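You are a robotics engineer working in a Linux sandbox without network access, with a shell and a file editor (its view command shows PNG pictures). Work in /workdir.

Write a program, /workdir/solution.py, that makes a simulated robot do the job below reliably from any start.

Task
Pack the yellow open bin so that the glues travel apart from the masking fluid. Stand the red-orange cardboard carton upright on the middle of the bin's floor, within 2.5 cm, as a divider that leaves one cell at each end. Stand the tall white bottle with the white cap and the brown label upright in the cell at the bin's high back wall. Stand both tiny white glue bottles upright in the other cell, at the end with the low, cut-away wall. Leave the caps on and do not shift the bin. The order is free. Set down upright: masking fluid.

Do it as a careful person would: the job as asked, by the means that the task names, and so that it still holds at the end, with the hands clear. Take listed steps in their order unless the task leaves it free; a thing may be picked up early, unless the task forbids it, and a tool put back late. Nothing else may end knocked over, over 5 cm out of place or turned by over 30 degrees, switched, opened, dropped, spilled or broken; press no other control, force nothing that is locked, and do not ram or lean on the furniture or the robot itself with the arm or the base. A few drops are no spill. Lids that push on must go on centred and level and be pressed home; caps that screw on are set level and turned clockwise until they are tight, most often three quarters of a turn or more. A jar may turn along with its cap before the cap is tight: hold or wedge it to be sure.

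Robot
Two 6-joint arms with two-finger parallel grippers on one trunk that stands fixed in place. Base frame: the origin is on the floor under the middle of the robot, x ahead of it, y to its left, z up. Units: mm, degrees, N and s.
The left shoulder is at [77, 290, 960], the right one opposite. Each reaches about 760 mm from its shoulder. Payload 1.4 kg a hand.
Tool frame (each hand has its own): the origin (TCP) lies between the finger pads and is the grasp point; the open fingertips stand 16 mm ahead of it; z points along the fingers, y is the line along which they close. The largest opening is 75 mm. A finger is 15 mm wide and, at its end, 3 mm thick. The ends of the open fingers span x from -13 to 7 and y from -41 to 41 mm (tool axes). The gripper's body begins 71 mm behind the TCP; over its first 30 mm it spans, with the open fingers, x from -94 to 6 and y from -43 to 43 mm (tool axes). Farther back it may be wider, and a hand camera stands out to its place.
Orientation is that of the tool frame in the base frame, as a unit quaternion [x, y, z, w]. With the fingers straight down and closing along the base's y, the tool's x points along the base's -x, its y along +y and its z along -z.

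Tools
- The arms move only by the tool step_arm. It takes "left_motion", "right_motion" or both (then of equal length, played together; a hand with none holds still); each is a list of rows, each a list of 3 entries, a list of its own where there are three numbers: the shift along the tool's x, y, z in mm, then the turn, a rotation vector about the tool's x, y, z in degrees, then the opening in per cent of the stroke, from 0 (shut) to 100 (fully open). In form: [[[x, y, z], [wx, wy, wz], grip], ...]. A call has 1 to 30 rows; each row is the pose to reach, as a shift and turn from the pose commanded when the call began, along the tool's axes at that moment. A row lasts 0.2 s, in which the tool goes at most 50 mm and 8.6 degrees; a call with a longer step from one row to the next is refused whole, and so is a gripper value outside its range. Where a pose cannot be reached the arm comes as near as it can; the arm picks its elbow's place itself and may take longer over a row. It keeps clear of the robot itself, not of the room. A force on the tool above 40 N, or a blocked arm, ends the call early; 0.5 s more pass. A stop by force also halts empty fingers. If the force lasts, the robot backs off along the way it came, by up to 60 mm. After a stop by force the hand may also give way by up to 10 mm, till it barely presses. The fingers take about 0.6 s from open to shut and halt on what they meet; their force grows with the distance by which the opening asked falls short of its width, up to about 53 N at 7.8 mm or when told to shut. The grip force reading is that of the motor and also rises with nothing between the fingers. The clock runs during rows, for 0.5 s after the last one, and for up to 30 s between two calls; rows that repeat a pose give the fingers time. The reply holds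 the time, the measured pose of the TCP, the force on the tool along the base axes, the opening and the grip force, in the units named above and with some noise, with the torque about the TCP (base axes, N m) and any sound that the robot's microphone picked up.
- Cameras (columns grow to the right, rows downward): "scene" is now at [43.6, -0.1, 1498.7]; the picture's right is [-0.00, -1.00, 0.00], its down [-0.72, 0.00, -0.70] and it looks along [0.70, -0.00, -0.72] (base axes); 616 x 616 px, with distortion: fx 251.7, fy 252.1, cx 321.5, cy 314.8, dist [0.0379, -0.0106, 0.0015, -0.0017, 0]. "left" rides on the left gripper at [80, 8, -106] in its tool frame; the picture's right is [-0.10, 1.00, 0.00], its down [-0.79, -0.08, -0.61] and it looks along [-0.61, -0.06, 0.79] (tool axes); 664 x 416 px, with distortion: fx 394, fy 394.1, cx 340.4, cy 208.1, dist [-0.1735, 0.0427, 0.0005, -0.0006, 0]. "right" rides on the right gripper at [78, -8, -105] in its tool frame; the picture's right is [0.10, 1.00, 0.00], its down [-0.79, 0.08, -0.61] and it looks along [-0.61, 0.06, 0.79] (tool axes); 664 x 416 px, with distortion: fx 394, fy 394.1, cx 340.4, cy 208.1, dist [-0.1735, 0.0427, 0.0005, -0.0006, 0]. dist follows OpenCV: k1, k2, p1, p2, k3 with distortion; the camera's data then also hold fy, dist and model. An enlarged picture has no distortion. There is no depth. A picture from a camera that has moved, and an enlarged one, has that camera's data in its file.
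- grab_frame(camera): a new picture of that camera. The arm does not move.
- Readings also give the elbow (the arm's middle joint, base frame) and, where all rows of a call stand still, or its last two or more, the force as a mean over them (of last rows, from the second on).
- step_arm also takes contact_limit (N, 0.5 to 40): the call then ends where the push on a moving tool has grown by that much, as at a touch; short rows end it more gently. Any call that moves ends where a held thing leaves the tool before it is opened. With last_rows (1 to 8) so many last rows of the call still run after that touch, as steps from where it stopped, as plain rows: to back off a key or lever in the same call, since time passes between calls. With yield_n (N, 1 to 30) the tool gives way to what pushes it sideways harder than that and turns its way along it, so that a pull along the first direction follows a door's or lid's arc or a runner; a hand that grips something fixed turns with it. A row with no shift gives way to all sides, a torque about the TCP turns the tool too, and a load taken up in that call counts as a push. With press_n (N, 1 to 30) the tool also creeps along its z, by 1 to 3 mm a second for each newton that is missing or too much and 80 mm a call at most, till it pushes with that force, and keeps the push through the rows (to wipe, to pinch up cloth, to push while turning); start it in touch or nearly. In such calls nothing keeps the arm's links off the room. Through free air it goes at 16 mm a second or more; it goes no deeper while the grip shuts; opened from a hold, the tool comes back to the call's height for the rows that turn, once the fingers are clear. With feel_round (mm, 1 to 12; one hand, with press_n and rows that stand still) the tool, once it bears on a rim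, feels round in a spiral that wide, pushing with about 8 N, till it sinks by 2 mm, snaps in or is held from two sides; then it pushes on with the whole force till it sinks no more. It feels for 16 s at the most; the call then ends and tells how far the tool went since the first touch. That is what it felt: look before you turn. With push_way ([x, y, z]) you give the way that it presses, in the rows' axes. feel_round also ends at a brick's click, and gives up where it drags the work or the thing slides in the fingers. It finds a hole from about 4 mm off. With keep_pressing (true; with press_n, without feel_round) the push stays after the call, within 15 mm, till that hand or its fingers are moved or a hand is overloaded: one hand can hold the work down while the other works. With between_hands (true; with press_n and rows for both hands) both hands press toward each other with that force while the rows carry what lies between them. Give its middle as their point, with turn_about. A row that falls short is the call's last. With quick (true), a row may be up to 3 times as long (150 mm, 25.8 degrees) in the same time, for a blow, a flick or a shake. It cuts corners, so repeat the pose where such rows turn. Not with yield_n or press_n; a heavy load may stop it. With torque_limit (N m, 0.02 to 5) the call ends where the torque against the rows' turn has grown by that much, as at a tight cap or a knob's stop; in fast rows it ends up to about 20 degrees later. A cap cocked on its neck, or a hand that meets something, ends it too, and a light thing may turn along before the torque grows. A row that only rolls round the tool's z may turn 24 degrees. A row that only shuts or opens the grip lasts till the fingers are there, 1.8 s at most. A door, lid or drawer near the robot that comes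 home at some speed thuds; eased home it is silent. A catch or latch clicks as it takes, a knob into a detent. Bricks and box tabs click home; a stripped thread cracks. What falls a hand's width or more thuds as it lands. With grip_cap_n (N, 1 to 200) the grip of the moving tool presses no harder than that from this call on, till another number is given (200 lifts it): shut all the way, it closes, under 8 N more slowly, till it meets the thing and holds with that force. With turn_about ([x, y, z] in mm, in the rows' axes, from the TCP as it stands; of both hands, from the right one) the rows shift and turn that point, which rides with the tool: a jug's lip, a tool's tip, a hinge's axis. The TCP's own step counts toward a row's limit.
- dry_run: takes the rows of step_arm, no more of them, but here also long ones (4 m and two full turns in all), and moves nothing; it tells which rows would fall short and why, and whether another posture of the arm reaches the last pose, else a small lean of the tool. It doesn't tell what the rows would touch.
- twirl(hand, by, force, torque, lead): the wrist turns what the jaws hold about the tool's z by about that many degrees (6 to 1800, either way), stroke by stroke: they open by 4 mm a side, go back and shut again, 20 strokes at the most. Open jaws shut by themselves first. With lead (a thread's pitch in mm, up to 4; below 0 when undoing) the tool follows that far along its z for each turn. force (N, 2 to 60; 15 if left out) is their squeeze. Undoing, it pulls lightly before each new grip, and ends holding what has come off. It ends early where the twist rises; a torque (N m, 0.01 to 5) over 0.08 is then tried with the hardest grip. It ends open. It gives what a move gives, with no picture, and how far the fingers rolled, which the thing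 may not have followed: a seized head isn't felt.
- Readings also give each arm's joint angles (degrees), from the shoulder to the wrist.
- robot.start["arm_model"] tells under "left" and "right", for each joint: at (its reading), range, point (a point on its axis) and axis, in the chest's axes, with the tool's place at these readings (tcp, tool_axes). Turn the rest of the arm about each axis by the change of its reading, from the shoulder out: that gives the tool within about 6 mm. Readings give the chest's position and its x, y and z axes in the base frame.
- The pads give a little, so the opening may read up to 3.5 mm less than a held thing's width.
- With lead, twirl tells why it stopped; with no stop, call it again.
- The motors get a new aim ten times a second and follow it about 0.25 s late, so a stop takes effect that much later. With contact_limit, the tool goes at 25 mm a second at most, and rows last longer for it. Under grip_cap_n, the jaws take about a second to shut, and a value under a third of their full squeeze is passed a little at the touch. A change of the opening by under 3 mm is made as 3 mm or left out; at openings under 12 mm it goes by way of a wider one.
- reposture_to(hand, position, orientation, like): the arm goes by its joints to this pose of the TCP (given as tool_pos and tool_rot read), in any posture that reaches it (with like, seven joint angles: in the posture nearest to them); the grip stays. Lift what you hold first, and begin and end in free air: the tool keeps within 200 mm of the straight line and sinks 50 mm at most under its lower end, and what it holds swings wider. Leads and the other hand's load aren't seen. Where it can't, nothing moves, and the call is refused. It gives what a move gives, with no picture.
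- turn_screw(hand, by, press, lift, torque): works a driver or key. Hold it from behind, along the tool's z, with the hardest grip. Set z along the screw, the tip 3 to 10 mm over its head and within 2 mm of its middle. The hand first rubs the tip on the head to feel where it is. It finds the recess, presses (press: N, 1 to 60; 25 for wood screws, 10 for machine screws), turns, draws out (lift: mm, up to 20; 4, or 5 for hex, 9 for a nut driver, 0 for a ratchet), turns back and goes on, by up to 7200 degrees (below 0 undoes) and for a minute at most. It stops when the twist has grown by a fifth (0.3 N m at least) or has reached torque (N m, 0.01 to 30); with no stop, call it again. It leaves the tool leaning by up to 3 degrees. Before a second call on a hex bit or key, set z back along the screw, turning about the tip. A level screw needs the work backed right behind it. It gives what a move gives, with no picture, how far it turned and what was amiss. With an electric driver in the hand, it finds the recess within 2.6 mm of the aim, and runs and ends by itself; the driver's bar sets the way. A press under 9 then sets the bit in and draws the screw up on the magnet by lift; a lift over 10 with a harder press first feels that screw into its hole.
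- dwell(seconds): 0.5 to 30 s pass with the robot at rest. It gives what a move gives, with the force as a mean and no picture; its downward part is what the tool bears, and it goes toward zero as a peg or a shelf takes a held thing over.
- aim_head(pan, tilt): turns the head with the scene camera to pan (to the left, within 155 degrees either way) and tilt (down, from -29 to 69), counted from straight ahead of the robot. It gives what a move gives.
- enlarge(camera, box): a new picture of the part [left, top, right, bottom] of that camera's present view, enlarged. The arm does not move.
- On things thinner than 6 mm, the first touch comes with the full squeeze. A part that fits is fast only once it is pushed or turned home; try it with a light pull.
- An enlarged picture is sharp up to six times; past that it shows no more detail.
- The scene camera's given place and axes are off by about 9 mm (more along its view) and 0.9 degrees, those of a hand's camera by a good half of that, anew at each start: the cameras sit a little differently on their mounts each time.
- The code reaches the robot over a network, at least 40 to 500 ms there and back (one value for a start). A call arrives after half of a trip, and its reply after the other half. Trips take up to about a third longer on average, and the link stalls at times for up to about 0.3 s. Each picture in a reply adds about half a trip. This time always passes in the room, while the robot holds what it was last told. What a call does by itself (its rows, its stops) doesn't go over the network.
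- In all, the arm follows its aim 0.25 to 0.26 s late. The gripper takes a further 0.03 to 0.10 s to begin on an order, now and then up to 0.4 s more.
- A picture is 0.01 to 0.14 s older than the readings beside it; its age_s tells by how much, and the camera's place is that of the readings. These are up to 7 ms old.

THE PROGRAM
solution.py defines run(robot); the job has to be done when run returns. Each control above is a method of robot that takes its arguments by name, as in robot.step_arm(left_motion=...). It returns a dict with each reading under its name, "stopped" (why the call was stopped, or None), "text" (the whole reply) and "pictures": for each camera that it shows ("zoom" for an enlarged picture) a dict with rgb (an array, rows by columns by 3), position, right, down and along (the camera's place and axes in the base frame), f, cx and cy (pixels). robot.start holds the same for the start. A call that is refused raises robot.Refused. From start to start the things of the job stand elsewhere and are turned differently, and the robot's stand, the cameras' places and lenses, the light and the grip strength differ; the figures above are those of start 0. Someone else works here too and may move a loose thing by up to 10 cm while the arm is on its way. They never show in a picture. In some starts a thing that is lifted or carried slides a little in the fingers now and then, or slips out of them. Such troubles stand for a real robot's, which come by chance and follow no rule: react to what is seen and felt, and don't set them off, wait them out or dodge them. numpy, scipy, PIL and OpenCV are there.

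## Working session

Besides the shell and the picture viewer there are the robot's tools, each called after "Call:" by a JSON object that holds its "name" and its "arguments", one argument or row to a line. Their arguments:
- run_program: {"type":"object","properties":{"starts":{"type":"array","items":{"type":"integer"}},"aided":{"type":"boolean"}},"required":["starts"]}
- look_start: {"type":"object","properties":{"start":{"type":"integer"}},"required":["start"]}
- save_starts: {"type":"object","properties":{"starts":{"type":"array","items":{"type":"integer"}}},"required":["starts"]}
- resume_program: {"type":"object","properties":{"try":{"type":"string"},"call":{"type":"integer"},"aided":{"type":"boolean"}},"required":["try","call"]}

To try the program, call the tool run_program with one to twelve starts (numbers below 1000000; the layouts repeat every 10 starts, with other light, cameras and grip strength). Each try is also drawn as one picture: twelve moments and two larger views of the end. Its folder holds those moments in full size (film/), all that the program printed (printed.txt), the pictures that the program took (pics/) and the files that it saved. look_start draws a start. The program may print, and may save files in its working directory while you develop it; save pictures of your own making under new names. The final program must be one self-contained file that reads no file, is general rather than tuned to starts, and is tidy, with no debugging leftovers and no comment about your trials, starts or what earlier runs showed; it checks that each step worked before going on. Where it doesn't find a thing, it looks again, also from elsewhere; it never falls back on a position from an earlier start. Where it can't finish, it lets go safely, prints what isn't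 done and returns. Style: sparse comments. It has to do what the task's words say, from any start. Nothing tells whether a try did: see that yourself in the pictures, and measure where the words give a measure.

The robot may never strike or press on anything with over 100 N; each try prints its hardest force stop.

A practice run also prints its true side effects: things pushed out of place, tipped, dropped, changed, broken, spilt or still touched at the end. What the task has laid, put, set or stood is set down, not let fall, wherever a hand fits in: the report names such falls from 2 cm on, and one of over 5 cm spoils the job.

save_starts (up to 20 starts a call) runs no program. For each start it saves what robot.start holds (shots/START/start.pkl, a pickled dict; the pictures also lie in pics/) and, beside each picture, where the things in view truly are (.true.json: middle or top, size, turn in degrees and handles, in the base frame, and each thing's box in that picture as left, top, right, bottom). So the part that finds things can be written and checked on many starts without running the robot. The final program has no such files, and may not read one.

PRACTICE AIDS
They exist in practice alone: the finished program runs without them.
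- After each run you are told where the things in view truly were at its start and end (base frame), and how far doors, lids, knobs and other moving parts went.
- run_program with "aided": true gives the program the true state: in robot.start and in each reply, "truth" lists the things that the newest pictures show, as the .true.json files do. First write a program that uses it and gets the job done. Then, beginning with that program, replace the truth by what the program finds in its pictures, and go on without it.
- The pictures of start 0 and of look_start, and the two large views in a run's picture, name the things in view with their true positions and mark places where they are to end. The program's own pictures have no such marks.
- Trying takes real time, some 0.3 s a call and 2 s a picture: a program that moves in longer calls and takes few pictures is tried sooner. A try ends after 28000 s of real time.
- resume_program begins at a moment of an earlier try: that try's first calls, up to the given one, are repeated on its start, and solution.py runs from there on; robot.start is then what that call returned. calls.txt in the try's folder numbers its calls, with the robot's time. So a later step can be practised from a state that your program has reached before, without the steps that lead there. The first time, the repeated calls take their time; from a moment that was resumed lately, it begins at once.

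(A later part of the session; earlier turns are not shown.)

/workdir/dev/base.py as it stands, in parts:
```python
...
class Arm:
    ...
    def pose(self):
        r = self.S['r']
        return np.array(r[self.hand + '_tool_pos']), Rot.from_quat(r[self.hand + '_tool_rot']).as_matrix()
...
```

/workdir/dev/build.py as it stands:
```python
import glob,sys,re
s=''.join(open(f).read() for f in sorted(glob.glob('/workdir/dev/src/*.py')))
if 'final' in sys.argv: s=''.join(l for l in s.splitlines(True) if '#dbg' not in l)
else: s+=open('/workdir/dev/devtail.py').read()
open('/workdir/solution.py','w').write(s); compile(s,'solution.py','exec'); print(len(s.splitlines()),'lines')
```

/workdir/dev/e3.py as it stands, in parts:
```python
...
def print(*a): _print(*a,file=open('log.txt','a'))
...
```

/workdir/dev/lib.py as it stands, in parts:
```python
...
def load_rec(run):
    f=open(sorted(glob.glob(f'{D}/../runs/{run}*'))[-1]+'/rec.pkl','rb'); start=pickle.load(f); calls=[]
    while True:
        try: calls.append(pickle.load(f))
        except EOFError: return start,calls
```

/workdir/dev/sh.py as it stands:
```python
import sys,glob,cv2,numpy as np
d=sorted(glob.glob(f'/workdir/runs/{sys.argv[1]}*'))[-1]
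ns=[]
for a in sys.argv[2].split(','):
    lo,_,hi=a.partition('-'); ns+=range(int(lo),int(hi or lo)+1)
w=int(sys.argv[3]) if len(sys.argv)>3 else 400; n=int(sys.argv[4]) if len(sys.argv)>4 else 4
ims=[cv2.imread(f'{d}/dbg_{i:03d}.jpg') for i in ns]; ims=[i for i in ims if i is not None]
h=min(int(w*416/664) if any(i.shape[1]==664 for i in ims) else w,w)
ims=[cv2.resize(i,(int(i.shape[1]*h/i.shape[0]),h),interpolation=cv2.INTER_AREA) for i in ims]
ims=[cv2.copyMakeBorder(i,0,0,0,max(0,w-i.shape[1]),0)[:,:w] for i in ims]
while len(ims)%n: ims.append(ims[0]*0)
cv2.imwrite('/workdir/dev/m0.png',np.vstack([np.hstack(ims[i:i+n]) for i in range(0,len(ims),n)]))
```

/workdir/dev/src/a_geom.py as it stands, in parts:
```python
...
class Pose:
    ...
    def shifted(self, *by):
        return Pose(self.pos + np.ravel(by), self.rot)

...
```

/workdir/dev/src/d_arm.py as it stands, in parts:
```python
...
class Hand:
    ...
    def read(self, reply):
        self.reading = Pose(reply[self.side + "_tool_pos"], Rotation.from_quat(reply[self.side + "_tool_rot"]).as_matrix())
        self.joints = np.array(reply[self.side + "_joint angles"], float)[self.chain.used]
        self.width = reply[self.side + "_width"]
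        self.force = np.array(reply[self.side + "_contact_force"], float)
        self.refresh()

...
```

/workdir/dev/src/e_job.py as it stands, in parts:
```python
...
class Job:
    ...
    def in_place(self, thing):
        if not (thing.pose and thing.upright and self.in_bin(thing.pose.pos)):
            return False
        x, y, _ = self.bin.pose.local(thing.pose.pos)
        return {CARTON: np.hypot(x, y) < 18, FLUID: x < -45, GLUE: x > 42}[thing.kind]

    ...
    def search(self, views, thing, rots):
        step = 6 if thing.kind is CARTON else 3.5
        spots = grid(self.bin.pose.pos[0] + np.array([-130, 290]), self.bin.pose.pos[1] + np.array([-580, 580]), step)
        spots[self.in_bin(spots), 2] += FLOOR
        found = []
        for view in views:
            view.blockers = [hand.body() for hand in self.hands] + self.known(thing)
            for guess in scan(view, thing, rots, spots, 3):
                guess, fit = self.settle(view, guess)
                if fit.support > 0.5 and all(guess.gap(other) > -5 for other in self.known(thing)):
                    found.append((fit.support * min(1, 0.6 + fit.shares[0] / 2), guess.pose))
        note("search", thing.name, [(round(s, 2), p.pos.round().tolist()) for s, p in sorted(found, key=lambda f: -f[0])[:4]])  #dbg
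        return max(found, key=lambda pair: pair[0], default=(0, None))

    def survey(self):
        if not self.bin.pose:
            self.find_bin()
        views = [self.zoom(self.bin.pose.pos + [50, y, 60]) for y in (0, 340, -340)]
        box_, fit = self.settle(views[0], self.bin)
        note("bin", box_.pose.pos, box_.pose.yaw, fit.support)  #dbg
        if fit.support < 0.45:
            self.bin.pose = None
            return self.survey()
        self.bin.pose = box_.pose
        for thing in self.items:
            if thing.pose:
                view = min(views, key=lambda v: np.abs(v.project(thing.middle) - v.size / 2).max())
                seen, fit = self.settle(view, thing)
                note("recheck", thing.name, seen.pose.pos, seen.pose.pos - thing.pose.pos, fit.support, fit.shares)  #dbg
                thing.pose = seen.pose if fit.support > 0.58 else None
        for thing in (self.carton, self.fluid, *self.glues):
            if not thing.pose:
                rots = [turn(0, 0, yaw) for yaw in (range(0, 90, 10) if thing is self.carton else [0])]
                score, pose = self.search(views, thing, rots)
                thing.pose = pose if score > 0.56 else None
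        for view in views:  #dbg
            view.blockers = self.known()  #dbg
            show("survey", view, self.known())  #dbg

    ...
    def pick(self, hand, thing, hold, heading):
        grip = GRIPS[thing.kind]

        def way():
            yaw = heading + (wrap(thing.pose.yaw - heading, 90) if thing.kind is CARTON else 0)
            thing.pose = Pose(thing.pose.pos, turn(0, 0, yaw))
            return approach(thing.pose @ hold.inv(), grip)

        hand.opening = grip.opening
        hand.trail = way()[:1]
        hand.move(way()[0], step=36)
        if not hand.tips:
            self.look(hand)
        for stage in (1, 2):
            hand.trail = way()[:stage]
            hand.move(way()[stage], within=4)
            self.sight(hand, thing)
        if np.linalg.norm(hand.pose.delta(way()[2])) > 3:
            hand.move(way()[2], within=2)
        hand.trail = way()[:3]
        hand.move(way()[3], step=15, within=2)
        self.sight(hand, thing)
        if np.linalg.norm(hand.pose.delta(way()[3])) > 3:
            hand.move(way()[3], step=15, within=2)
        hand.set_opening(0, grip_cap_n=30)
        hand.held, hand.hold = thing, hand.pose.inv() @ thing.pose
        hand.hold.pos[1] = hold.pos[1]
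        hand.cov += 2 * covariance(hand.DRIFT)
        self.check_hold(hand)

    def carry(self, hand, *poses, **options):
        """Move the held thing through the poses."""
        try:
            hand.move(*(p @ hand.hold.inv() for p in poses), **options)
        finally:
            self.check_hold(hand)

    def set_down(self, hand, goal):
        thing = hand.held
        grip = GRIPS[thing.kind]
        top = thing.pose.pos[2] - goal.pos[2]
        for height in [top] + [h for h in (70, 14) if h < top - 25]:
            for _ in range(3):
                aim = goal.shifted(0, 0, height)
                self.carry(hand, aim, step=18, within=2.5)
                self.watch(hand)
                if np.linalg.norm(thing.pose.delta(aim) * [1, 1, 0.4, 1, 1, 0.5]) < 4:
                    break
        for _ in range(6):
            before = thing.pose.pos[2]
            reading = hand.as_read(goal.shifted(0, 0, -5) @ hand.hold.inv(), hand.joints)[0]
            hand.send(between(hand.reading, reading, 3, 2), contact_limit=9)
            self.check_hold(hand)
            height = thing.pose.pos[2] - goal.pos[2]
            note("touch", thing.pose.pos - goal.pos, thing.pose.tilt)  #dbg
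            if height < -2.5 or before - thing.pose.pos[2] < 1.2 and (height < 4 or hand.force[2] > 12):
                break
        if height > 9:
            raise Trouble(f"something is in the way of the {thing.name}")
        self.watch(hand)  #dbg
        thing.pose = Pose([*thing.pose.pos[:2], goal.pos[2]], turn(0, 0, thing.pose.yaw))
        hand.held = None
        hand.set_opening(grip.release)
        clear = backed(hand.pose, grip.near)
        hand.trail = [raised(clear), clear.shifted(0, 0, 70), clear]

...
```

```bash
cd /workdir; ls runs; ls runs/008*; cat runs/008*/log.txt | cut -c1-220 | tail -80
```

```text
002_start0
003_start0
003_start3
004_start0
004_start3
005_start1
005_start2
005_start5
005_start9
006_start0
007_start0
008_start0
calls.txt
dbg_001.jpg
dbg_002.jpg
dbg_003.jpg
dbg_004.jpg
dbg_005.jpg
dbg_006.jpg
dbg_007.jpg
dbg_008.jpg
dbg_009.jpg
dbg_010.jpg
dbg_011.jpg
dbg_012.jpg
dbg_013.jpg
dbg_014.jpg
dbg_015.jpg
dbg_016.jpg
dbg_017.jpg
dbg_018.jpg
dbg_019.jpg
dbg_020.jpg
dbg_021.jpg
dbg_022.jpg
dbg_023.jpg
dbg_024.jpg
dbg_025.jpg
dbg_026.jpg
dbg_027.jpg
dbg_028.jpg
dbg_029.jpg
dbg_030.jpg
dbg_031.jpg
dbg_032.jpg
dbg_033.jpg
dbg_034.jpg
dbg_035.jpg
dbg_036.jpg
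dbg_037.jpg
dbg_038.jpg
dbg_039.jpg
film
film.png
log.txt
pics
printed.txt
rec.pkl
solution.py
PIC 25
right 1 to [ 376.4 -286.3  902.9] miss [ 3.2 -0.1  2.9  0.2 -0.9 -0.1] F [-0.2 -0.8 -1.8] w 75.0 None 112.6
right 1 to [ 374.  -286.5  901.9] miss [ 0.8 -0.3  1.9  0.2 -0.3 -0.1] F [ 1.3 -0.8 -0.5] w 75.0 None 113.4
right 1 to [ 373.1 -285.8  900.1] miss [-0.06, 0.43, 0.06, -0.09, 0.02, 0.04] F [ 0.4 -1.1  3.3] w 75.0 None 114.1
right 7 to [ 423.7 -301.2  832.6] miss [-1.8  0.8 -2.3  0.1  0.6  0.5] F [-6.6  0.4  0.6] w 75.0 None 116.1
right 1 to [ 425.6 -301.2  834. ] miss [0.14, 0.79, -0.87, 0.14, 0.09, 0.28] F [ 0.2  0.8 -2.3] w 75.0 None 116.9
mount [ 9.8 -0.8 -8.2] [0.64, 0.59, 0.58, 0.35]
look [-0.9  0.1 -2.3 -0.3 -0.7  0.3] [78.  0.  0. 74. 60.] [82  0  0 87 88] [0.39, 0.12, 0.16, 0.11, 0.16, 0.1]
sight [-0.16, 0.1, 0.0] 0.75 [0.71]
PIC 26
right 1 to [ 426.3 -301.8  836.9] miss [ 0.9  0.2  2.2 -0.1 -0.4  0.1] F [-0.5  0.5 -2.8] w 75.0 None 119.5
right 1 to [ 426.3 -301.7  836.8] miss [ 0.9  0.3  2.1 -0.  -0.3  0.1] F [-3.1  0.1  0.6] w 75.0 None 120.3
right 1 to [ 425.4 -301.5  833.7] miss [0.02, 0.52, -0.94, 0.3, 0.05, -0.05] F [-1.7  1.4  1.9] w 75.0 None 121.1
right 2 to [ 425.1 -301.7  832.6] miss [-0.3 -0.2 -1.1 -0.2  0.1 -0.1] F [1.3 0.8 1.5] w 58.7 None 122.9
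right 4 to [ 420.5 -301.9  862.7] miss [-4.7  0.1 -4.4  0.1  1.3  0.1] F [-0.3  0.3 -3.4] w 58.5 None 124.3
look [-1.4 -0.6  1.2 -0.1  0.  -0.2] [82.  0.  0. 66.] [ 81   0   0 120] [0.94, 0.69, 0.83, 0.16, 0.27, 0.34]
watch [ 2.2 -0.1 -0.2  0.3  0.2 -0. ] [0.82, 0.83] [78 45] [0.51, 0.26, 0.26, 0.21, 0.43, 0.51]
held [ 418.8 -302.3  770.6] 1.5 grip at [-2.3 -0.6 92.8]
PIC 27
PIC 28
goal [4. 0. 4.] 0.3
route 4.0 [[419.0, -302.0, 890.0], [437.0, -36.0, 890.0]]
right 17 to [435.6 -40.1 982.4] miss [ 1.  -3.5 -0.1 -0.5  0.3 -0.4] F [-0.8, -0.2, -0.5] w 58.5 None 130.0
right 1 to [433.7 -36.3 981.2] miss [-0.75, 0.18, -1.0, -0.23, 0.27, -0.03] F [-3.3 -3.4 -2.7] w 58.5 None 130.8
look [ 3.2 -1.5 -0.  -0.2 -0.5 -0.1] [81.  0.  0. 84.] [ 56   0   0 141] [0.7, 0.8, 0.55, 0.14, 0.28, 0.2]
watch [-0.1, 0.29, -0.5, -0.15, 0.96, 0.32] [0.78, 0.55] [78 12] [0.52, 0.37, 0.27, 0.21, 0.52, 0.96]
held [437.5 -38.2 887.3] 1.05 grip at [-2.3 -0.8 93.3]
PIC 29
PIC 30
right 6 to [434.  -36.1 907.1] miss [-0.46, 0.65, 0.1, -0.61, 0.45, 0.16] F [0.6, -1.0, 0.6] w 58.5 None 134.2
look [-0.2 -0.6 -1.4 -0.1 -0.1  0.2] [75. 78.  9. 84.] [ 99  60   1 132] [0.36, 0.35, 0.22, 0.08, 0.17, 0.12]
watch [ 0.1 -0.1  0.7  0.2 -1.7  0. ] [0.7, 0.0] [82  0] [0.54, 0.38, 0.54, 0.24, 0.84, 0.98]
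held [438.3 -37.  813.3] 1.49 grip at [-2.3 -0.8 92.5]
PIC 31
PIC 32
right 5 to [434.4 -35.5 846.8] miss [ 0.1  1.2 -3.5 -0.1 -0.1 -0.1] F [-0.9, 0.6, 0.9] w 58.5 None 137.0
right 1 to [433.7 -36.2 846.9] miss [-0.6  0.5 -3.4 -0.   0.3  0.2] F [ 2.9  3.5 -2.4] w 58.5 None 137.8
right 1 to [434.3 -36.7 847.9] miss [-0.  -0.  -2.4 -0.1  0.   0.1] F [ 1.2  1.6 -3.9] w 58.5 None 138.6
right 1 to [434.5 -36.9 850.2] miss [0.17, -0.22, -0.2, 0.0, -0.11, -0.15] F [ 2.6  2.4 -2.7] w 58.5 None 139.3
look [-0.7  1.4 -0.7  0.   0.1  0.3] [67.  0.  0. 80.] [53  0  0 72] [0.67, 0.66, 0.21, 0.14, 0.21, 0.22]
watch [-0.3, -0.08, -0.05, -0.04, -0.05, 0.01] [0.82, 0.0] [30  0] [1.1 0.4 1.6 0.6 2.8 1. ]
held [436.2 -35.2 756.9] 0.18 grip at [-2.  -0.7 92.6]
PIC 33
PIC 34
right 7 to [434.5 -36.5 836.9] miss [-0.2  0.1  5.5  0.4 -0.2  0.1] F [-0.8  0.8  3.9] w 58.5 None 142.8
touch [0.41, 0.41, 0.37] 0.42
right 2 to [438.1 -35.5 836.4] miss [ 3.4  1.2  5.   0.2 -0.8 -0.2] F [-4.8 -2.9  4.5] w 58.5 None 143.8
touch [ 4.9  1.2 -0.1] 0.87
look [0.38, -0.56, 0.6, -0.19, -0.16, 0.06] [60.  0.  0. 82.] [37  0  0 65] [1.  0.8 0.2 0.2 0.2 0.3]
watch [-0.0, 0.0, 0.05, 0.05, -0.0, 0.0] [0.78, 0.0] [20  0] [3.  2.  1.6 0.6 2.9 1. ]
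held [442.4 -35.3 744.2] 1.07 grip at [-2.  -0.7 92.5]
PIC 35
PIC 36
right 2 to [440.6 -33.9 835.6] miss [ 2.   2.1 -1.1  0.3 -0.3  0.2] F [0.5, 1.0, 0.1] w 74.6 None 145.9
right 6 to [386.8 -32.9 897.2] miss [ 1.4  1.  -2.6  0.3  0.1  0. ] F [ 3.5  2.8 -0.4] w 74.6 None 147.7
right 4 to [386.1 -34.  968.9] miss [ 0.7 -0.1 -1.   0.  -0.2 -0. ] F [-0.6 -1.3 -2.9] w 74.6 None 149.1
right 3 to [ 361.5  -33.8 1030.4] miss [0.99, 0.12, 0.53, -0.03, -0.0, 0.17] F [ 1.2 -1.  -3.4] w 74.6 None 150.2
right 12 to [ 280.5 -420.9 1100.3] miss [0.44, -0.89, 0.63, 0.19, -0.0, -0.34] F [-1.3  3.5 -4.3] w 74.6 None 153.2
bin [436.7 -39.8 740. ] 90.33 0.84
recheck second glue [446.8  18.9 744. ] [0.06, 0.0, 0.0] 0.51 [1.0]
recheck first glue [422.   48.5 744. ] [0.1, -0.01, 0.0] 0.65 [0.83]
recheck carton [439.1 -34.6 744. ] [-3.3  0.8  0. ] 0.85 [0.77]
recheck masking fluid [ 531.4 -215.9  740. ] [0.01, 0.06, 0.0] 0.74 [0.99]
search second glue [(np.float64(0.6), [633.0, -237.0, 740.0]), (np.float64(0.6), [633.0, -236.0, 740.0]), (np.float64(0.55), [677.0, -270.0, 740.0]), (np.float64(0.51), [515.0, 289.0, 740.0])]
PIC 37
PIC 38
PIC 39
option right 175.0 inf None
option right 170.0 inf None
option right 179.0 inf None
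option right 164.0 inf None
option right 156.0 inf None
option right 148.0 inf None
option left 175.0 inf None
option left 170.0 inf None
option left 179.0 inf None
option left 164.0 inf None
option left 156.0 inf None
option left 148.0 inf None
cpu 48.69
```

View /workdir/start0/pics/000_scene.png

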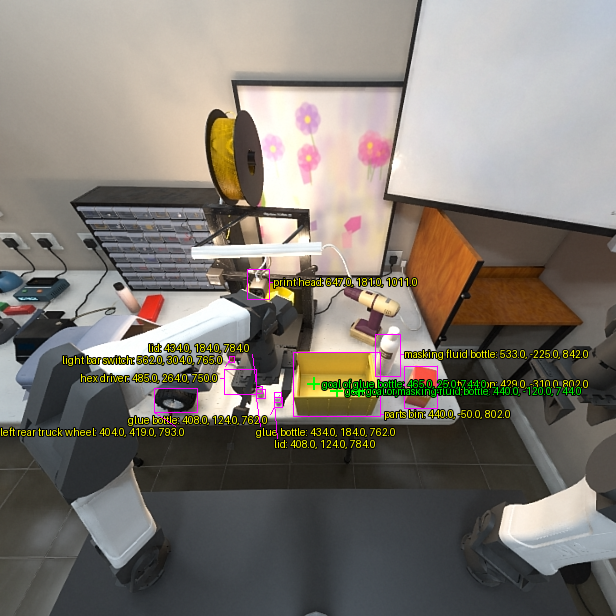

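```bash
cd /workdir/dev; python sh.py 008 37-39 620 3; python - <<'E'
import cv2
im=cv2.imread('/workdir/runs/008_start0/dbg_037.jpg'); print(im.shape)
E
cat t12.py | head -50
```

```text
(616, 616, 3)
from lib import *
import time
for run,st in [('005',1),('005',2),('005',5),('005',9)]:
    L=dict((t,r) for t,r in pickle.load(open(f'../runs/{run}_start{st}/log.pkl','rb'))); TT=true_things(st)
    if 'scene' not in L: print(list(L)); continue
    V={t:View(list(r['pictures'].values())[0]) for t,r in L.items() if t not in('L','R','start')}
    t0=time.time()
    c=scan(V['scene'],Thing('bin',BIN),[turn(0,0,a) for a in range(0,360,8)],grid((250,750),(-450,450),10),2)
    print(st,[(k.pose.pos-TT[0].pose.pos,round(k.pose.yaw-TT[0].pose.yaw)) for k in c],round(time.time()-t0,1))
    b=c[0]
    fs=[(align([(V['bin'],b.at(b.pose.changed([0,0,0,0,0,a])))],b.middle,[10,10,6,.6,.6,4]),a) for a in (0,180)]
    print([ (round(f.support,2),round(f.merit)) for f,a in fs])
    f,a=max(fs,key=lambda x:x[0].merit); P=f.shift@b.pose.changed([0,0,0,0,0,a]); B=Pose([*P.pos[:2],TABLE],turn(0,0,P.yaw)); E=B@P.inv()
    W=TT[0].pose@B.inv()
    print(' bin',B.pos-TT[0].pose.pos,B.yaw-TT[0].pose.yaw,round(f.support,2))
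    for v in V.values(): v.pose=E@v.pose; v.blockers=[b.at(B)]
    for th,rots,vn,step in ((TT[1],[turn(0,0,a) for a in range(0,90,10)],'tileR',6),(TT[2],[np.eye(3)],'tileR',4),(TT[3],[np.eye(3)],'tileL',3),(TT[3],[np.eye(3)],'tileR',3),(TT[2],[np.eye(3)],'tileL',4)):
        t0=time.time(); v=V[vn]
        c=scan(v,th,rots,grid((300,720),(-560,560),step),3)
        o=[]
        for k in c:
            f=Fit([(v,k)],k.middle,[6,6,.5,.2,.2,8],6); p=W(f.shift(k.pose.pos))
            d=min((p-t.pose.pos for t in TT if t.kind is k.kind),key=np.linalg.norm)
            o.append(f"{d[:2]} s{f.support:.2f} v{f.shares[0]:.2f}")
        print('  ',th.name,vn,*o,round(time.time()-t0,1))
        if vn=='tileR' and th.kind is CARTON: v.blockers.append(c[0])
```

View /workdir/dev/m0.png

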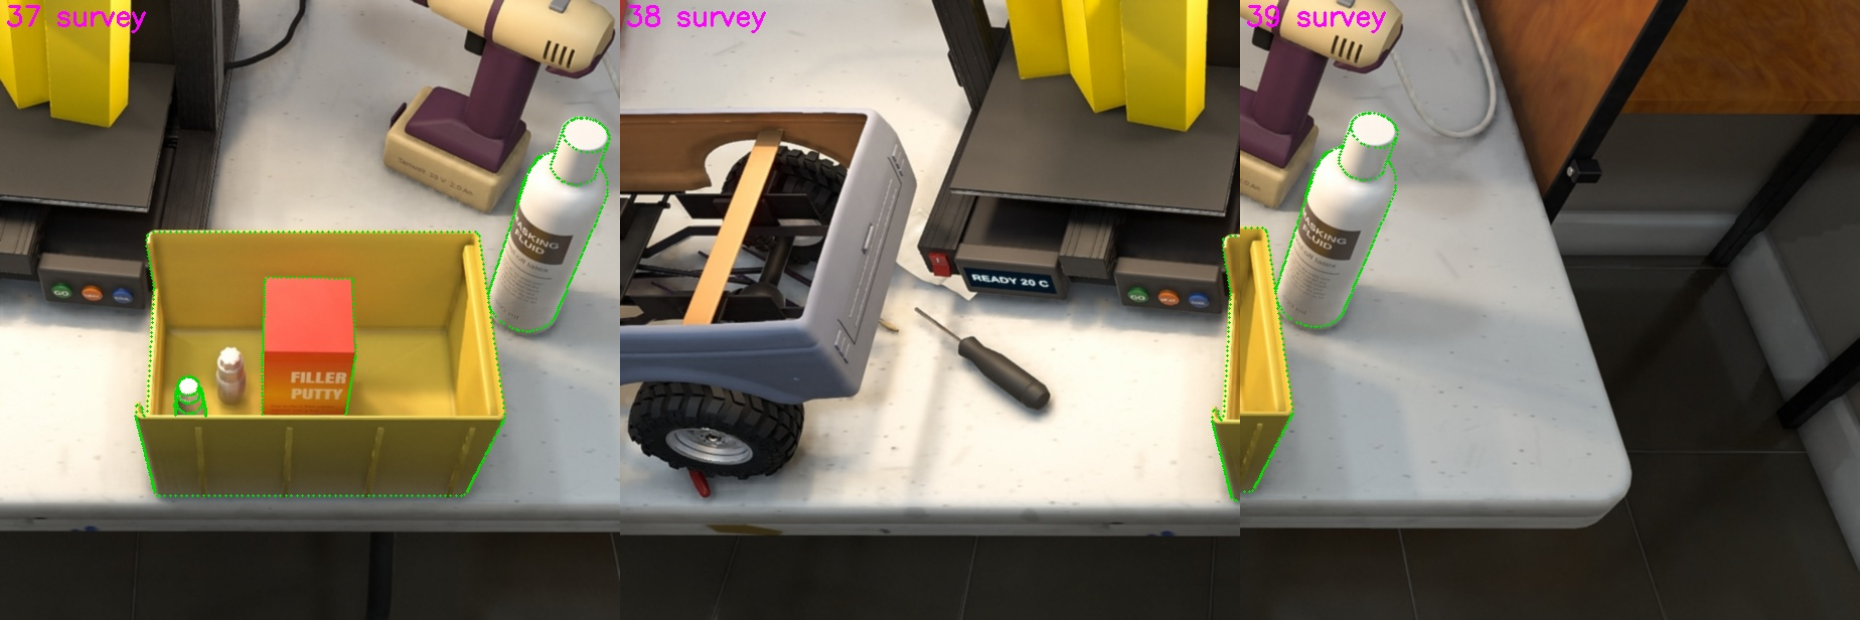

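```bash
cd /workdir/dev; python - <<'E'
import re
p='src/e_job.py'; s=open(p).read()
s=s.replace("thing.pose = seen.pose if fit.support > 0.58 else None","thing.pose = seen.pose if fit.support > (0.35 if self.in_place(thing) else 0.55) else None")
s=s.replace("found.append((fit.support * min(1, 0.6 + fit.shares[0] / 2), guess.pose))","found.append((fit.support * min(1, 0.4 + 0.75 * fit.shares[0]), guess.pose))")
s=s.replace("goal.shifted(0, 0, -5) @","goal.shifted(0, 0, -4) @")
s=s.replace("if height < -2.5 or before - thing.pose.pos[2] < 1.2 and (height < 4 or hand.force[2] > 12):","if height < 1.5 or before - thing.pose.pos[2] < 1.2 and (height < 4 or hand.force[2] > 12):")
s=s.replace("within=2)","within=2.5)").replace("self.carry(hand, aim, step=18, within=2.5)","self.carry(hand, aim, step=18, within=3)")
open(p,'w').write(s)
E
python build.py
```

```text
1168 lines
```

Call:
{"name": "run_program", "arguments": {
  "starts": [0,1,2]
}}

```text
start 0: the program ran to its end; ended at 98 s after 65 calls; force stops 0; side effects: none; picture: runs/009_start0/film.png
truly, at the start (base frame, mm): putty carton middle [429.0, -310.0, 802.0], turned -17.0 degrees; parts bin top [440.0, -50.0, 744.0], turned 180.0 degrees; masking fluid bottle middle [533.0, -225.0, 842.0], turned -96.0 degrees; glue bottle middle [408.0, 124.0, 762.0], turned -90.0 degrees; glue bottle middle [434.0, 184.0, 762.0], turned -90.0 degrees; lid middle [408.0, 124.0, 784.0], turned -90.0 degrees; lid middle [434.0, 184.0, 784.0], turned -90.0 degrees; parts bin middle [440.0, -50.0, 802.0], turned 180.0 degrees; cool button middle [523.0, 94.0, 770.0], slid to -0.0 (shut 0.0, open 3.0); preheat button middle [526.0, 118.0, 770.0], slid to -0.0 (shut 0.0, open 3.0); print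 button middle [528.0, 142.0, 770.0], slid to -0.0 (shut 0.0, open 3.0); hex driver middle [485.0, 264.0, 750.0], turned 54.0 degrees; printer power switch middle [535.0, 56.0, 765.0], turned to 12.0 degrees (shut -12.0, open 12.0); print head middle [647.0, 181.0, 1011.0], slid to -0.0 (shut -90.0, open 30.0); left rear truck wheel middle [404.0, 419.0, 793.0], turned to 0.0 degrees (shut 0.0, open 360.0); light bar switch middle [562.0, 304.0, 765.0], turned to 12.0 degrees (shut -12.0, open 12.0)
truly, at the end (base frame, mm): putty carton middle [429.0, -310.0, 802.0], turned -17.0 degrees; parts bin top [440.0, -50.0, 744.0], turned 180.0 degrees; masking fluid bottle middle [533.0, -225.0, 842.0], turned -96.0 degrees; glue bottle middle [427.0, 39.0, 766.0], turned -179.0 degrees; glue bottle middle [444.0, 11.0, 766.0], turned -173.0 degrees; lid middle [444.0, 11.0, 788.0], turned -173.0 degrees; lid middle [427.0, 39.0, 788.0], turned -179.0 degrees; parts bin middle [440.0, -50.0, 802.0], turned 180.0 degrees; printer power switch middle [535.0, 56.0, 765.0], turned to 12.0 degrees (shut -12.0, open 12.0); lid middle [533.0, -225.0, 930.0], turned -96.0 degrees; print bed middle [680.0, 166.0, 826.0], slid to 0.0 (shut -30.0, open 110.0); pleated test print middle [688.0, 162.0, 913.0], turned -89.0 degrees; print head middle [647.0, 181.0, 1011.0], slid to -0.0 (shut -90.0, open 30.0); drill trigger middle [687.0, -183.0, 888.0], slid to -0.0 (shut 0.0, open 8.0); cordless drill middle [675.0, -201.0, 870.0], turned -123.0 degrees; drill chuck middle [728.0, -118.0, 927.0], turned to -0.0 degrees (shut 0.0, open 360.0)
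truly, parts that move: cool button slides from 0 (shut) to 3 (open) mm: -0 at the start, -0 to -0 on the way, -0 at the end; preheat button slides from 0 (shut) to 3 (open) mm: -0 at the start, -0 to -0 on the way, -0 at the end; print button slides from 0 (shut) to 3 (open) mm: -0 at the start, -0 to -0 on the way, -0 at the end; printer power switch turns from -12 (shut) to 12 (open) degrees: 12 at the start, 12 to 12 on the way, 12 at the end; print head slides from -90 (shut) to 30 (open) mm: -0 at the start, -0 to -0 on the way, -0 at the end; left rear truck wheel turns from 0 (shut) to 360 (open) degrees: 0 at the start, 0 to 0 on the way, 0 at the end; light bar switch turns from -12 (shut) to 12 (open) degrees: 12 at the start, 12 to 12 on the way, 12 at the end; right rear truck wheel turns from 0 (shut) to 360 (open) degrees: 0 at the start, 0 to 0 on the way, 0 at the end
stopped: the left arm fell short of its aim
not done: carton, masking fluid

start 1: the program ran to its end; ended at 194 s after 142 calls; force stops 0; side effects: none; picture: runs/009_start1/film.png
truly, at the start (base frame, mm): putty carton middle [433.0, -232.0, 802.0], turned -117.0 degrees; parts bin top [440.0, -50.0, 744.0], turned 180.0 degrees; masking fluid bottle middle [557.0, -257.0, 842.0], turned 89.0 degrees; glue bottle middle [408.0, 124.0, 762.0], turned -90.0 degrees; glue bottle middle [434.0, 184.0, 762.0], turned -90.0 degrees; lid middle [408.0, 124.0, 784.0], turned -90.0 degrees; lid middle [434.0, 184.0, 784.0], turned -90.0 degrees; parts bin middle [440.0, -50.0, 802.0], turned 180.0 degrees; cool button middle [523.0, 94.0, 770.0], slid to -0.0 (shut 0.0, open 3.0); preheat button middle [526.0, 118.0, 770.0], slid to -0.0 (shut 0.0, open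 3.0); print button middle [528.0, 142.0, 770.0], slid to -0.0 (shut 0.0, open 3.0); hex driver middle [485.0, 264.0, 750.0], turned 54.0 degrees; print head middle [647.0, 181.0, 1011.0], slid to -0.0 (shut -90.0, open 30.0); light bar switch middle [562.0, 304.0, 765.0], turned to 12.0 degrees (shut -12.0, open 12.0); left rear truck wheel middle [404.0, 419.0, 793.0], turned to 0.0 degrees (shut 0.0, open 360.0); lid middle [557.0, -257.0, 930.0], turned 89.0 degrees
truly, at the end (base frame, mm): putty carton middle [439.0, -44.0, 806.0], turned 180.0 degrees; masking fluid bottle middle [445.0, -116.0, 846.0], turned 154.0 degrees; glue bottle middle [452.0, 36.0, 766.0], turned 172.0 degrees; glue bottle middle [428.0, 9.0, 766.0], turned -172.0 degrees; truck body shell middle [500.0, 567.0, 892.0], turned -90.0 degrees; left rear truck wheel middle [404.0, 419.0, 793.0], turned to 0.0 degrees (shut 0.0, open 360.0); battery pack middle [478.0, 560.0, 834.0], turned -90.0 degrees; lid middle [445.0, -116.0, 934.0], turned 154.0 degrees; long nose pliers middle [426.0, 483.0, 744.0], turned -90.0 degrees; truck power switch middle [557.0, 538.0, 837.0], turned to -12.0 degrees (shut -12.0, open 12.0); model truck middle [500.0, 591.0, 834.0], turned -90.0 degrees; right rear truck wheel middle [596.0, 419.0, 793.0], turned to 0.0 degrees (shut 0.0, open 360.0); hex driver middle [485.0, 264.0, 750.0], turned 54.0 degrees; print head middle [647.0, 181.0, 1011.0], slid to -0.0 (shut -90.0, open 30.0); fine paint brush middle [552.0, 408.0, 743.0], turned -119.0 degrees; light bar switch middle [562.0, 304.0, 765.0], turned to 12.0 degrees (shut -12.0, open 12.0)
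truly, parts that move: cool button slides from 0 (shut) to 3 (open) mm: -0 at the start, -0 to -0 on the way, -0 at the end; preheat button slides from 0 (shut) to 3 (open) mm: -0 at the start, -0 to -0 on the way, -0 at the end; print button slides from 0 (shut) to 3 (open) mm: -0 at the start, -0 to -0 on the way, -0 at the end; print head slides from -90 (shut) to 30 (open) mm: -0 at the start, -0 to -0 on the way, -0 at the end; light bar switch turns from -12 (shut) to 12 (open) degrees: 12 at the start, 12 to 12 on the way, 12 at the end; left rear truck wheel turns from 0 (shut) to 360 (open) degrees: 0 at the start, 0 to 0 on the way, 0 at the end; long nose pliers handle turns from -4 (shut) to 24 (open) degrees: 0 at the start, 0 to 0 on the way, 0 at the end; right rear truck wheel turns from 0 (shut) to 360 (open) degrees: 0 at the start, 0 to 0 on the way, 0 at the end
the bin is packed

start 2: the program ran to its end; ended at 257 s after 162 calls; force stops 0; side effects: none; picture: runs/009_start2/film.png
truly, at the start (base frame, mm): putty carton middle [403.0, -349.0, 802.0], turned -119.0 degrees; parts bin top [390.0, -50.0, 744.0], turned 180.0 degrees; masking fluid bottle middle [516.0, -155.0, 842.0], turned -90.0 degrees; glue bottle middle [358.0, 124.0, 762.0], turned -90.0 degrees; glue bottle middle [384.0, 184.0, 762.0], turned -90.0 degrees; lid middle [358.0, 124.0, 784.0], turned -90.0 degrees; lid middle [384.0, 184.0, 784.0], turned -90.0 degrees; parts bin middle [390.0, -50.0, 802.0], turned 180.0 degrees; cool button middle [473.0, 94.0, 770.0], slid to -0.0 (shut 0.0, open 3.0); preheat button middle [476.0, 118.0, 770.0], slid to -0.0 (shut 0.0, open 3.0); print button middle [478.0, 142.0, 770.0], slid to -0.0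 (shut 0.0, open 3.0); hex driver middle [435.0, 264.0, 750.0], turned 54.0 degrees; print head middle [597.0, 181.0, 1011.0], slid to -0.0 (shut -90.0, open 30.0); lid middle [516.0, -155.0, 930.0], turned -90.0 degrees; pleated test print middle [638.0, 162.0, 913.0], turned -89.0 degrees; print bed middle [630.0, 166.0, 826.0], slid to 0.0 (shut -30.0, open 110.0)
truly, at the end (base frame, mm): putty carton middle [391.0, -43.0, 806.0], turned -88.0 degrees; masking fluid bottle middle [394.0, -113.0, 846.0], turned -31.0 degrees; glue bottle middle [378.0, 38.0, 766.0], turned 172.0 degrees; glue bottle middle [395.0, 11.0, 766.0], turned -172.0 degrees; truck body shell middle [450.0, 567.0, 892.0], turned -90.0 degrees; left rear truck wheel middle [354.0, 419.0, 793.0], turned to 0.0 degrees (shut 0.0, open 360.0); battery pack middle [428.0, 560.0, 834.0], turned -90.0 degrees; lid middle [394.0, -113.0, 934.0], turned -31.0 degrees; truck power switch middle [507.0, 538.0, 837.0], turned to -12.0 degrees (shut -12.0, open 12.0); long nose pliers middle [376.0, 483.0, 744.0], turned -90.0 degrees; model truck middle [450.0, 591.0, 834.0], turned -90.0 degrees; right rear truck wheel middle [546.0, 419.0, 793.0], turned to 0.0 degrees (shut 0.0, open 360.0); print head middle [597.0, 181.0, 1011.0], slid to -0.0 (shut -90.0, open 30.0); fine paint brush middle [492.0, 436.0, 743.0], turned -120.0 degrees; hex driver middle [435.0, 264.0, 750.0], turned 54.0 degrees; fine paint brush middle [502.0, 408.0, 743.0], turned -119.0 degrees
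truly, parts that move: cool button slides from 0 (shut) to 3 (open) mm: -0 at the start, -0 to -0 on the way, -0 at the end; preheat button slides from 0 (shut) to 3 (open) mm: -0 at the start, -0 to -0 on the way, -0 at the end; print button slides from 0 (shut) to 3 (open) mm: -0 at the start, -0 to -0 on the way, -0 at the end; print head slides from -90 (shut) to 30 (open) mm: -0 at the start, -0 to -0 on the way, -0 at the end; print bed slides from -30 (shut) to 110 (open) mm: 0 at the start, 0 to 0 on the way, 0 at the end; left rear truck wheel turns from 0 (shut) to 360 (open) degrees: 0 at the start, 0 to 0 on the way, 0 at the end; long nose pliers handle turns from -4 (shut) to 24 (open) degrees: 0 at the start, 0 to 0 on the way, 0 at the end; right rear truck wheel turns from 0 (shut) to 360 (open) degrees: 0 at the start, 0 to 0 on the way, 0 at the end
the bin is packed
```

```bash
cd /workdir; tail -22 runs/009_start0/log.txt | cut -c1-200; grep -n "TROUBLE\|search\|recheck\|touch" runs/009_start2/log.txt | cut -c1-200
```

```text
held [444.4  18.  757.3] 2.45 grip at [-1.4  0.6 44.5]
PIC 19
left 6 to [443.7  21.1 797.1] miss [-2.3  2.3 12.8 -1.6  0.6  0.2] F [-9.1  7.9  0.1] w 18.5 stopped in row 2 (left hand): the force on the tool changed by as much as was asked; the commanded pose now
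touch [-2.5  1.   8.7] 1.71
left 5 to [445.8  18.7 799.9] miss [-0.2 -0.1 15.5 -1.3 -0.2  0.1] F [0.2, 1.0, 0.3] w 18.5 stopped in row 2 (left hand): the force on the tool changed by as much as was asked; the commanded pose now 
touch [ 0.2 -1.2 11.5] 1.37
left 6 to [444.5  19.6 797.2] miss [-1.5  0.8 12.8 -0.6  0.1  0.4] F [ 1.9 -1.6  0.2] w 18.5 stopped in row 2 (left hand): the force on the tool changed by as much as was asked; the commanded pose now
touch [-1.3  0.3  8.7] 0.65
left 5 to [442.3  19.7 797.2] miss [-3.7  1.  12.9  0.2  0.3 -0. ] F [-3.1  3.5 -1. ] w 18.5 stopped in row 2 (left hand): the force on the tool changed by as much as was asked; the commanded pose now
touch [-3.7  1.1  8.8] 0.3
left 5 to [441.9  18.1 796.5] miss [-4.1 -0.6 12.2  0.3  0.2  0.1] F [-2.7  3.1 -0.9] w 18.5 stopped in row 2 (left hand): the force on the tool changed by as much as was asked; the commanded pose now
touch [-4.  -0.5  8.1] 0.3
left 5 to [440.7  20.1 795.2] miss [-5.3  1.4 10.9  1.   0.8  0.3] F [-10.    7.8  -0.1] w 18.5 stopped in row 2 (left hand): the force on the tool changed by as much as was asked; the commanded pose 
touch [-5.7  2.1  6.7] 1.23
look [-0.1 -1.  -0.6 -0.2 -0.2  0. ] [89. 69.  0.  0.] [164 159   0   0] [0.09, 0.06, 0.16, 0.12, 0.19, 0.09]
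watch [-0.01, -0.05, 0.0, -0.81, -0.07, 0.06] [0.62] [92] [0.3 1.  1.3 0.8 0.4 1. ]
held [440.   17.8 751.2] 0.51 grip at [-1.4  0.6 44.5]
PIC 20
left 2 to [441.5  17.9 795.9] miss [ 0.6 -1.5  0.3 -0.1 -0.1  0.1] F [0.7, 0.6, -0.3] w 33.4 None 96.0
left 4 to [443.3  18.2 845. ] miss [ 0.4 -2.2  1.4  0.2 -0.2  0. ] F [-2.7  2.3 -0.4] w 33.4 None 97.4
left 3 to [441.   21.1 873.9] miss [ -1.4   0.6 -39.1   0.5  -0.2   0.1] F [-2.5  1.9 -1.1] w 33.4 None 98.5
cpu 30.14
7:search carton [(np.float64(0.86), [418.0, -351.0, 740.0])]
8:search masking fluid [(np.float64(0.76), [529.0, -154.0, 740.0])]
9:search first glue [(np.float64(0.75), [367.0, 123.0, 740.0]), (np.float64(0.75), [367.0, 123.0, 740.0]), (np.float64(0.73), [392.0, 184.0, 740.0]), (np.float64(0.55), [353.0, 118.0, 740.0])]
10:search second glue [(np.float64(0.73), [392.0, 184.0, 740.0]), (np.float64(0.39), [612.0, -204.0, 740.0]), (np.float64(0.37), [674.0, -190.0, 740.0])]
57:touch [-0.5  0.9 -3.6] 0.49
68:recheck first glue [387.4  37.4 744. ] [-0.9  1.9  0. ] 0.57 [0.92]
69:recheck second glue [392.2 183.5 740. ] [-0.03, 0.0, 0.0] 0.72 [1.0]
70:recheck carton [ 417.8 -351.1  740. ] [-0.04, 0.05, 0.0] 0.86 [1.0]
71:recheck masking fluid [ 529.4 -153.8  740. ] [0.03, -0.0, 0.0] 0.79 [0.75]
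116:touch [-0.   0.3  8.5] 1.06
118:touch [ 0.4 -0.3  6.2] 0.87
120:touch [-0.8  0.4  6.6] 0.52
122:touch [-2.3  0.1  1.6] 0.4
124:touch [-2.   1.7 -2.5] 0.22
135:recheck first glue [387.4  37.5 744. ] [-0.02, 0.03, 0.0] 0.58 [0.92]
136:recheck second glue [405.6  10.9 744. ] [-1.2  2.5  0. ] 0.51 [1.0]
137:recheck carton [ 417.8 -351.1  740. ] [0.0, -0.01, 0.0] 0.86 [1.0]
138:recheck masking fluid [ 529.4 -153.8  740. ] [-0.08, 0.02, 0.0] 0.79 [0.75]
199:touch [4.1 2.9 0.5] 0.78
211:recheck second glue [405.5  11.  744. ] [-0.1, 0.11, 0.0] 0.47 [1.0]
212:recheck first glue [387.4  37.5 744. ] [-0.03, 0.03, 0.0] 0.55 [0.92]
213:recheck carton [402.4 -42.7 744. ] [-3.3  0.2  0. ] 0.68 [0.79]
214:recheck masking fluid [ 529.4 -153.8  740. ] [0.03, -0.01, 0.0] 0.78 [0.75]
284:touch [ 0.1  2.6 -0.3] 0.75
296:recheck second glue [405.4  11.1 744. ] [-0.05, 0.04, 0.0] 0.47 [1.0]
297:recheck first glue [387.4  37.5 744. ] [0.02, -0.03, 0.0] 0.55 [0.92]
298:recheck carton [402.2 -42.7 744. ] [-0.15, -0.0, 0.0] 0.71 [0.79]
299:recheck masking fluid [ 406.8 -113.   744. ] [2.5 0.8 0. ] 0.53 [0.95]
```

View /workdir/runs/009_start2/film.png

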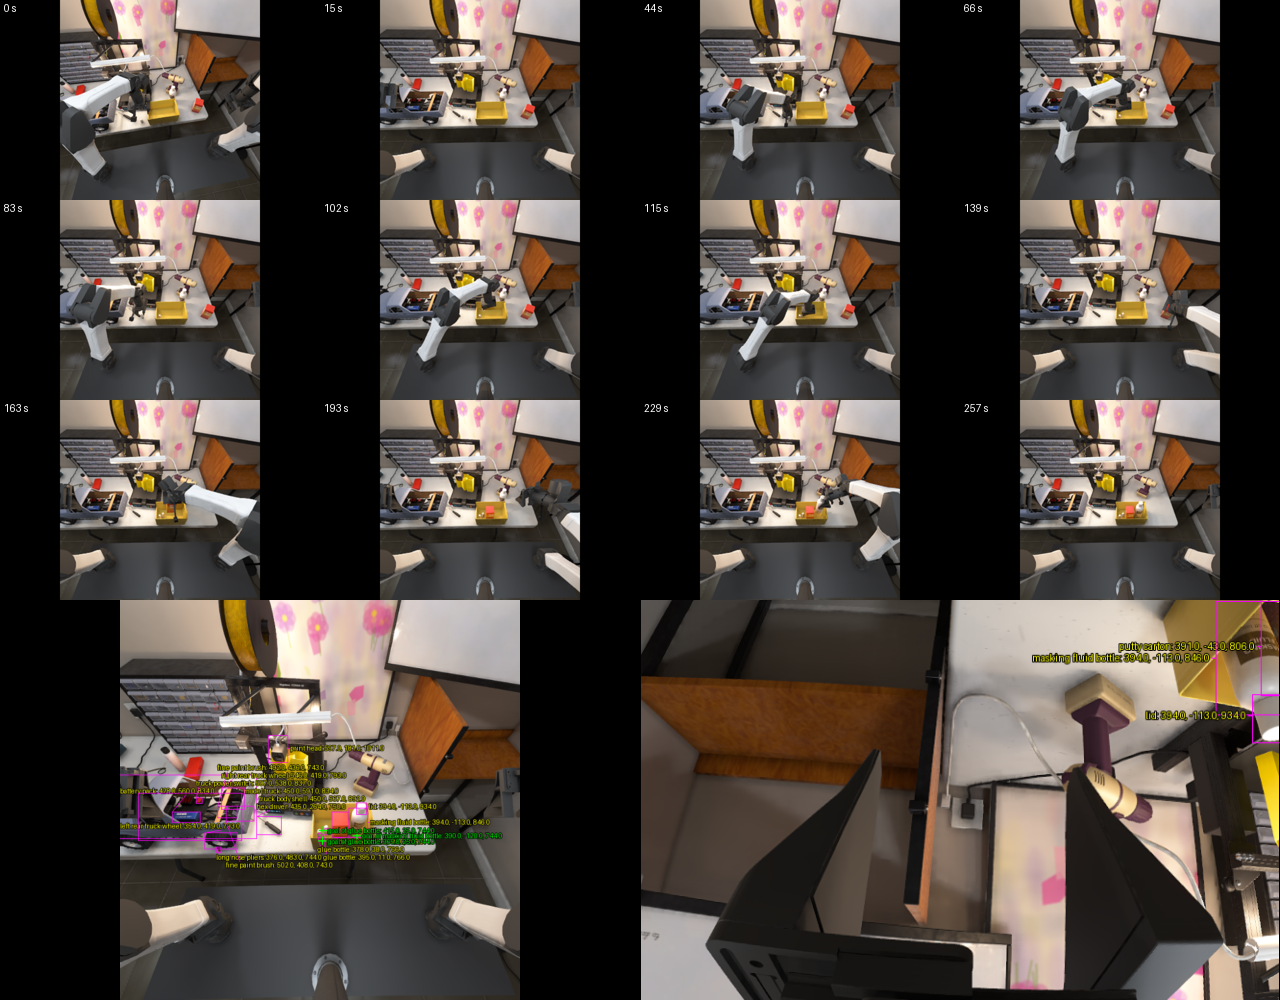

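```bash
cd /workdir/dev; python - <<'E'
from lib import *
st,calls=load_rec('009_start0')
for n,kw,out in calls[-12:]:
    if n=='step_arm':
        print(n,len(kw['left_motion']),np.round(kw['left_motion'][-1][0],1),np.round(kw['left_motion'][-1][1],1),{k:v for k,v in kw.items() if 'motion' not in k})
        print('   ',out['left_joint angles'],out['left_tool_pos'],out['left_contact_force'])
print(calls[-1][2]['text'])
print(calls[-8][2]['text'])
print(np.array(st['arm_model']['left']['range']))
E
```

```text
step_arm 6 [ 7.4 -1.4 77.9] [0.  1.2 0.5] {}
    [39.0, 61.6, 0.0, 51.1, 64.7, 84.2, -48.2] [444.9, 8.2, 801.9] [3.2, -2.0, 1.2]
step_arm 6 [-1.4  1.5 18.9] [-0.   2.6  0.4] {'contact_limit': 9}
    [39.2, 62.8, 0.0, 50.0, 65.6, 84.5, -48.2] [443.9, 8.9, 797.6] [-9.1, 7.9, 0.1]
step_arm 5 [-0.7  1.5 16.8] [-0.4  2.1  0.1] {'contact_limit': 9}
    [39.4, 63.0, 0.0, 49.0, 65.9, 85.1, -48.1] [446.0, 6.5, 800.3] [0.2, 1.0, 0.3]
step_arm 6 [ 0.8  0.7 19.6] [-0.   1.6 -0.1] {'contact_limit': 9}
    [39.5, 63.7, 0.0, 48.3, 66.6, 85.5, -47.7] [444.7, 7.4, 797.6] [1.9, -1.6, 0.2]
step_arm 5 [-0.6  2.3 16.9] [-0.2  0.9  0.8] {'contact_limit': 9}
    [39.9, 64.1, 0.0, 47.6, 67.5, 86.0, -47.6] [442.5, 7.6, 797.7] [-3.1, 3.5, -1.0]
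step_arm 5 [ 1.1  6.  17.1] [-0.2 -0.   0.1] {'contact_limit': 9}
    [40.1, 64.4, 0.0, 47.1, 67.6, 86.1, -47.3] [442.1, 6.0, 797.0] [-2.7, 3.1, -0.9]
step_arm 5 [ 4.7  3.3 19.3] [0.6 0.2 0.2] {'contact_limit': 9}
    [40.1, 65.2, 0.0, 46.0, 68.8, 86.3, -47.3] [440.9, 8.0, 795.7] [-10.0, 7.8, -0.1]
step_arm 2 [0. 0. 0.] [0. 0. 0.] {}
    [40.1, 65.2, 0.0, 45.8, 68.8, 86.2, -47.3] [441.8, 6.8, 797.0] [0.7, 0.6, -0.3]
step_arm 4 [ -1.3   1.5 -54.6] [-0.6 -0.7  0.1] {}
    [39.9, 64.8, 0.0, 35.3, 79.7, 86.3, -47.4] [443.3, 7.4, 846.1] [-2.7, 2.3, -0.4]
step_arm 3 [ -1.8  -3.4 -71.5] [ 0.1 -0.7  0.2] {}
    [39.8, 65.1, 0.0, 28.3, 86.6, 86.3, -47.5] [440.8, 10.4, 874.9] [-2.5, 1.9, -1.1]
clock: 98.5
left_tool_pos: [440.8, 10.4, 874.9]
left_tool_rot: [0.69, 0.723, -0.032, 0.003]
left_contact_force: [-2.5, 1.9, -1.1]
left_ft_torque: [0.01, -0.04, 0.0]
left_width: 33.4
left_finger_force: 0.2
left_joint angles: [39.8, 65.1, 0.0, 28.3, 86.6, 86.3, -47.5]
left_elbow: [259.1, 133.9, 1071.0]
left hand out of reach, approached as far as the arm can: row 2 (row 2: joint 4 at its end (1 is at the shoulder); short by 26.0 mm and 0.0 degrees)
right_tool_pos: [280.8, -419.5, 1105.1]
right_tool_rot: [-0.003, 0.964, -0.004, 0.267]
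right_contact_force: [0.2, -0.1, 0.1]
right_ft_torque: [0.03, 0.0, 0.07]
right_width: 75.0
right_finger_force: 0.0
right_joint angles: [-34.4, -14.3, 0.0, 89.5, 78.3, 73.4, -30.8]
right_elbow: [23.1, -274.1, 1216.0]
left joints allow a turn about the tool's z of: [70.0, 0.0]
chest position: [0.1, 0.2, 959.8]
chest axes: [[1.0, 0.0, 0.0], [0.0, 1.0, 0.0], [0.0, 0.0, 1.0]]
head pan, tilt: [0.1, 54.9]
clock: 90.3
left_tool_pos: [444.7, 7.4, 797.6]
left_tool_rot: [0.689, 0.723, -0.038, 0.015]
left_contact_force: [1.9, -1.6, 0.2]
left_ft_torque: [-0.03, -0.02, 0.0]
left_width: 18.5
left_finger_force: 30.9
left_joint angles: [39.5, 63.7, 0.0, 48.3, 66.6, 85.5, -47.7]
left_elbow: [257.9, 137.0, 1077.1]
right_tool_pos: [280.8, -419.6, 1105.1]
right_tool_rot: [-0.003, 0.964, -0.004, 0.267]
right_contact_force: [-1.3, -0.9, 0.2]
right_ft_torque: [0.01, -0.01, -0.01]
right_width: 75.0
right_finger_force: 0.0
right_joint angles: [-34.4, -14.3, 0.0, 89.5, 78.3, 73.4, -30.8]
right_elbow: [23.1, -274.1, 1216.0]
left joints allow a turn about the tool's z of: [70.0, -170.0]
chest position: [0.1, 0.2, 959.8]
chest axes: [[1.0, 0.0, 0.0], [0.0, 1.0, 0.0], [0.0, 0.0, 1.0]]
head pan, tilt: [0.1, 54.9]
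stopped in row 2 (left hand): the force on the tool changed by as much as was asked; the commanded pose now lies on the row's line, as far along as the tool got
[[-148.  173.]
 [ -88.  118.]
 [   0.    0.]
 [   2.  175.]
 [ -88.   88.]
 [   2.  178.]
 [-118.  118.]]
```

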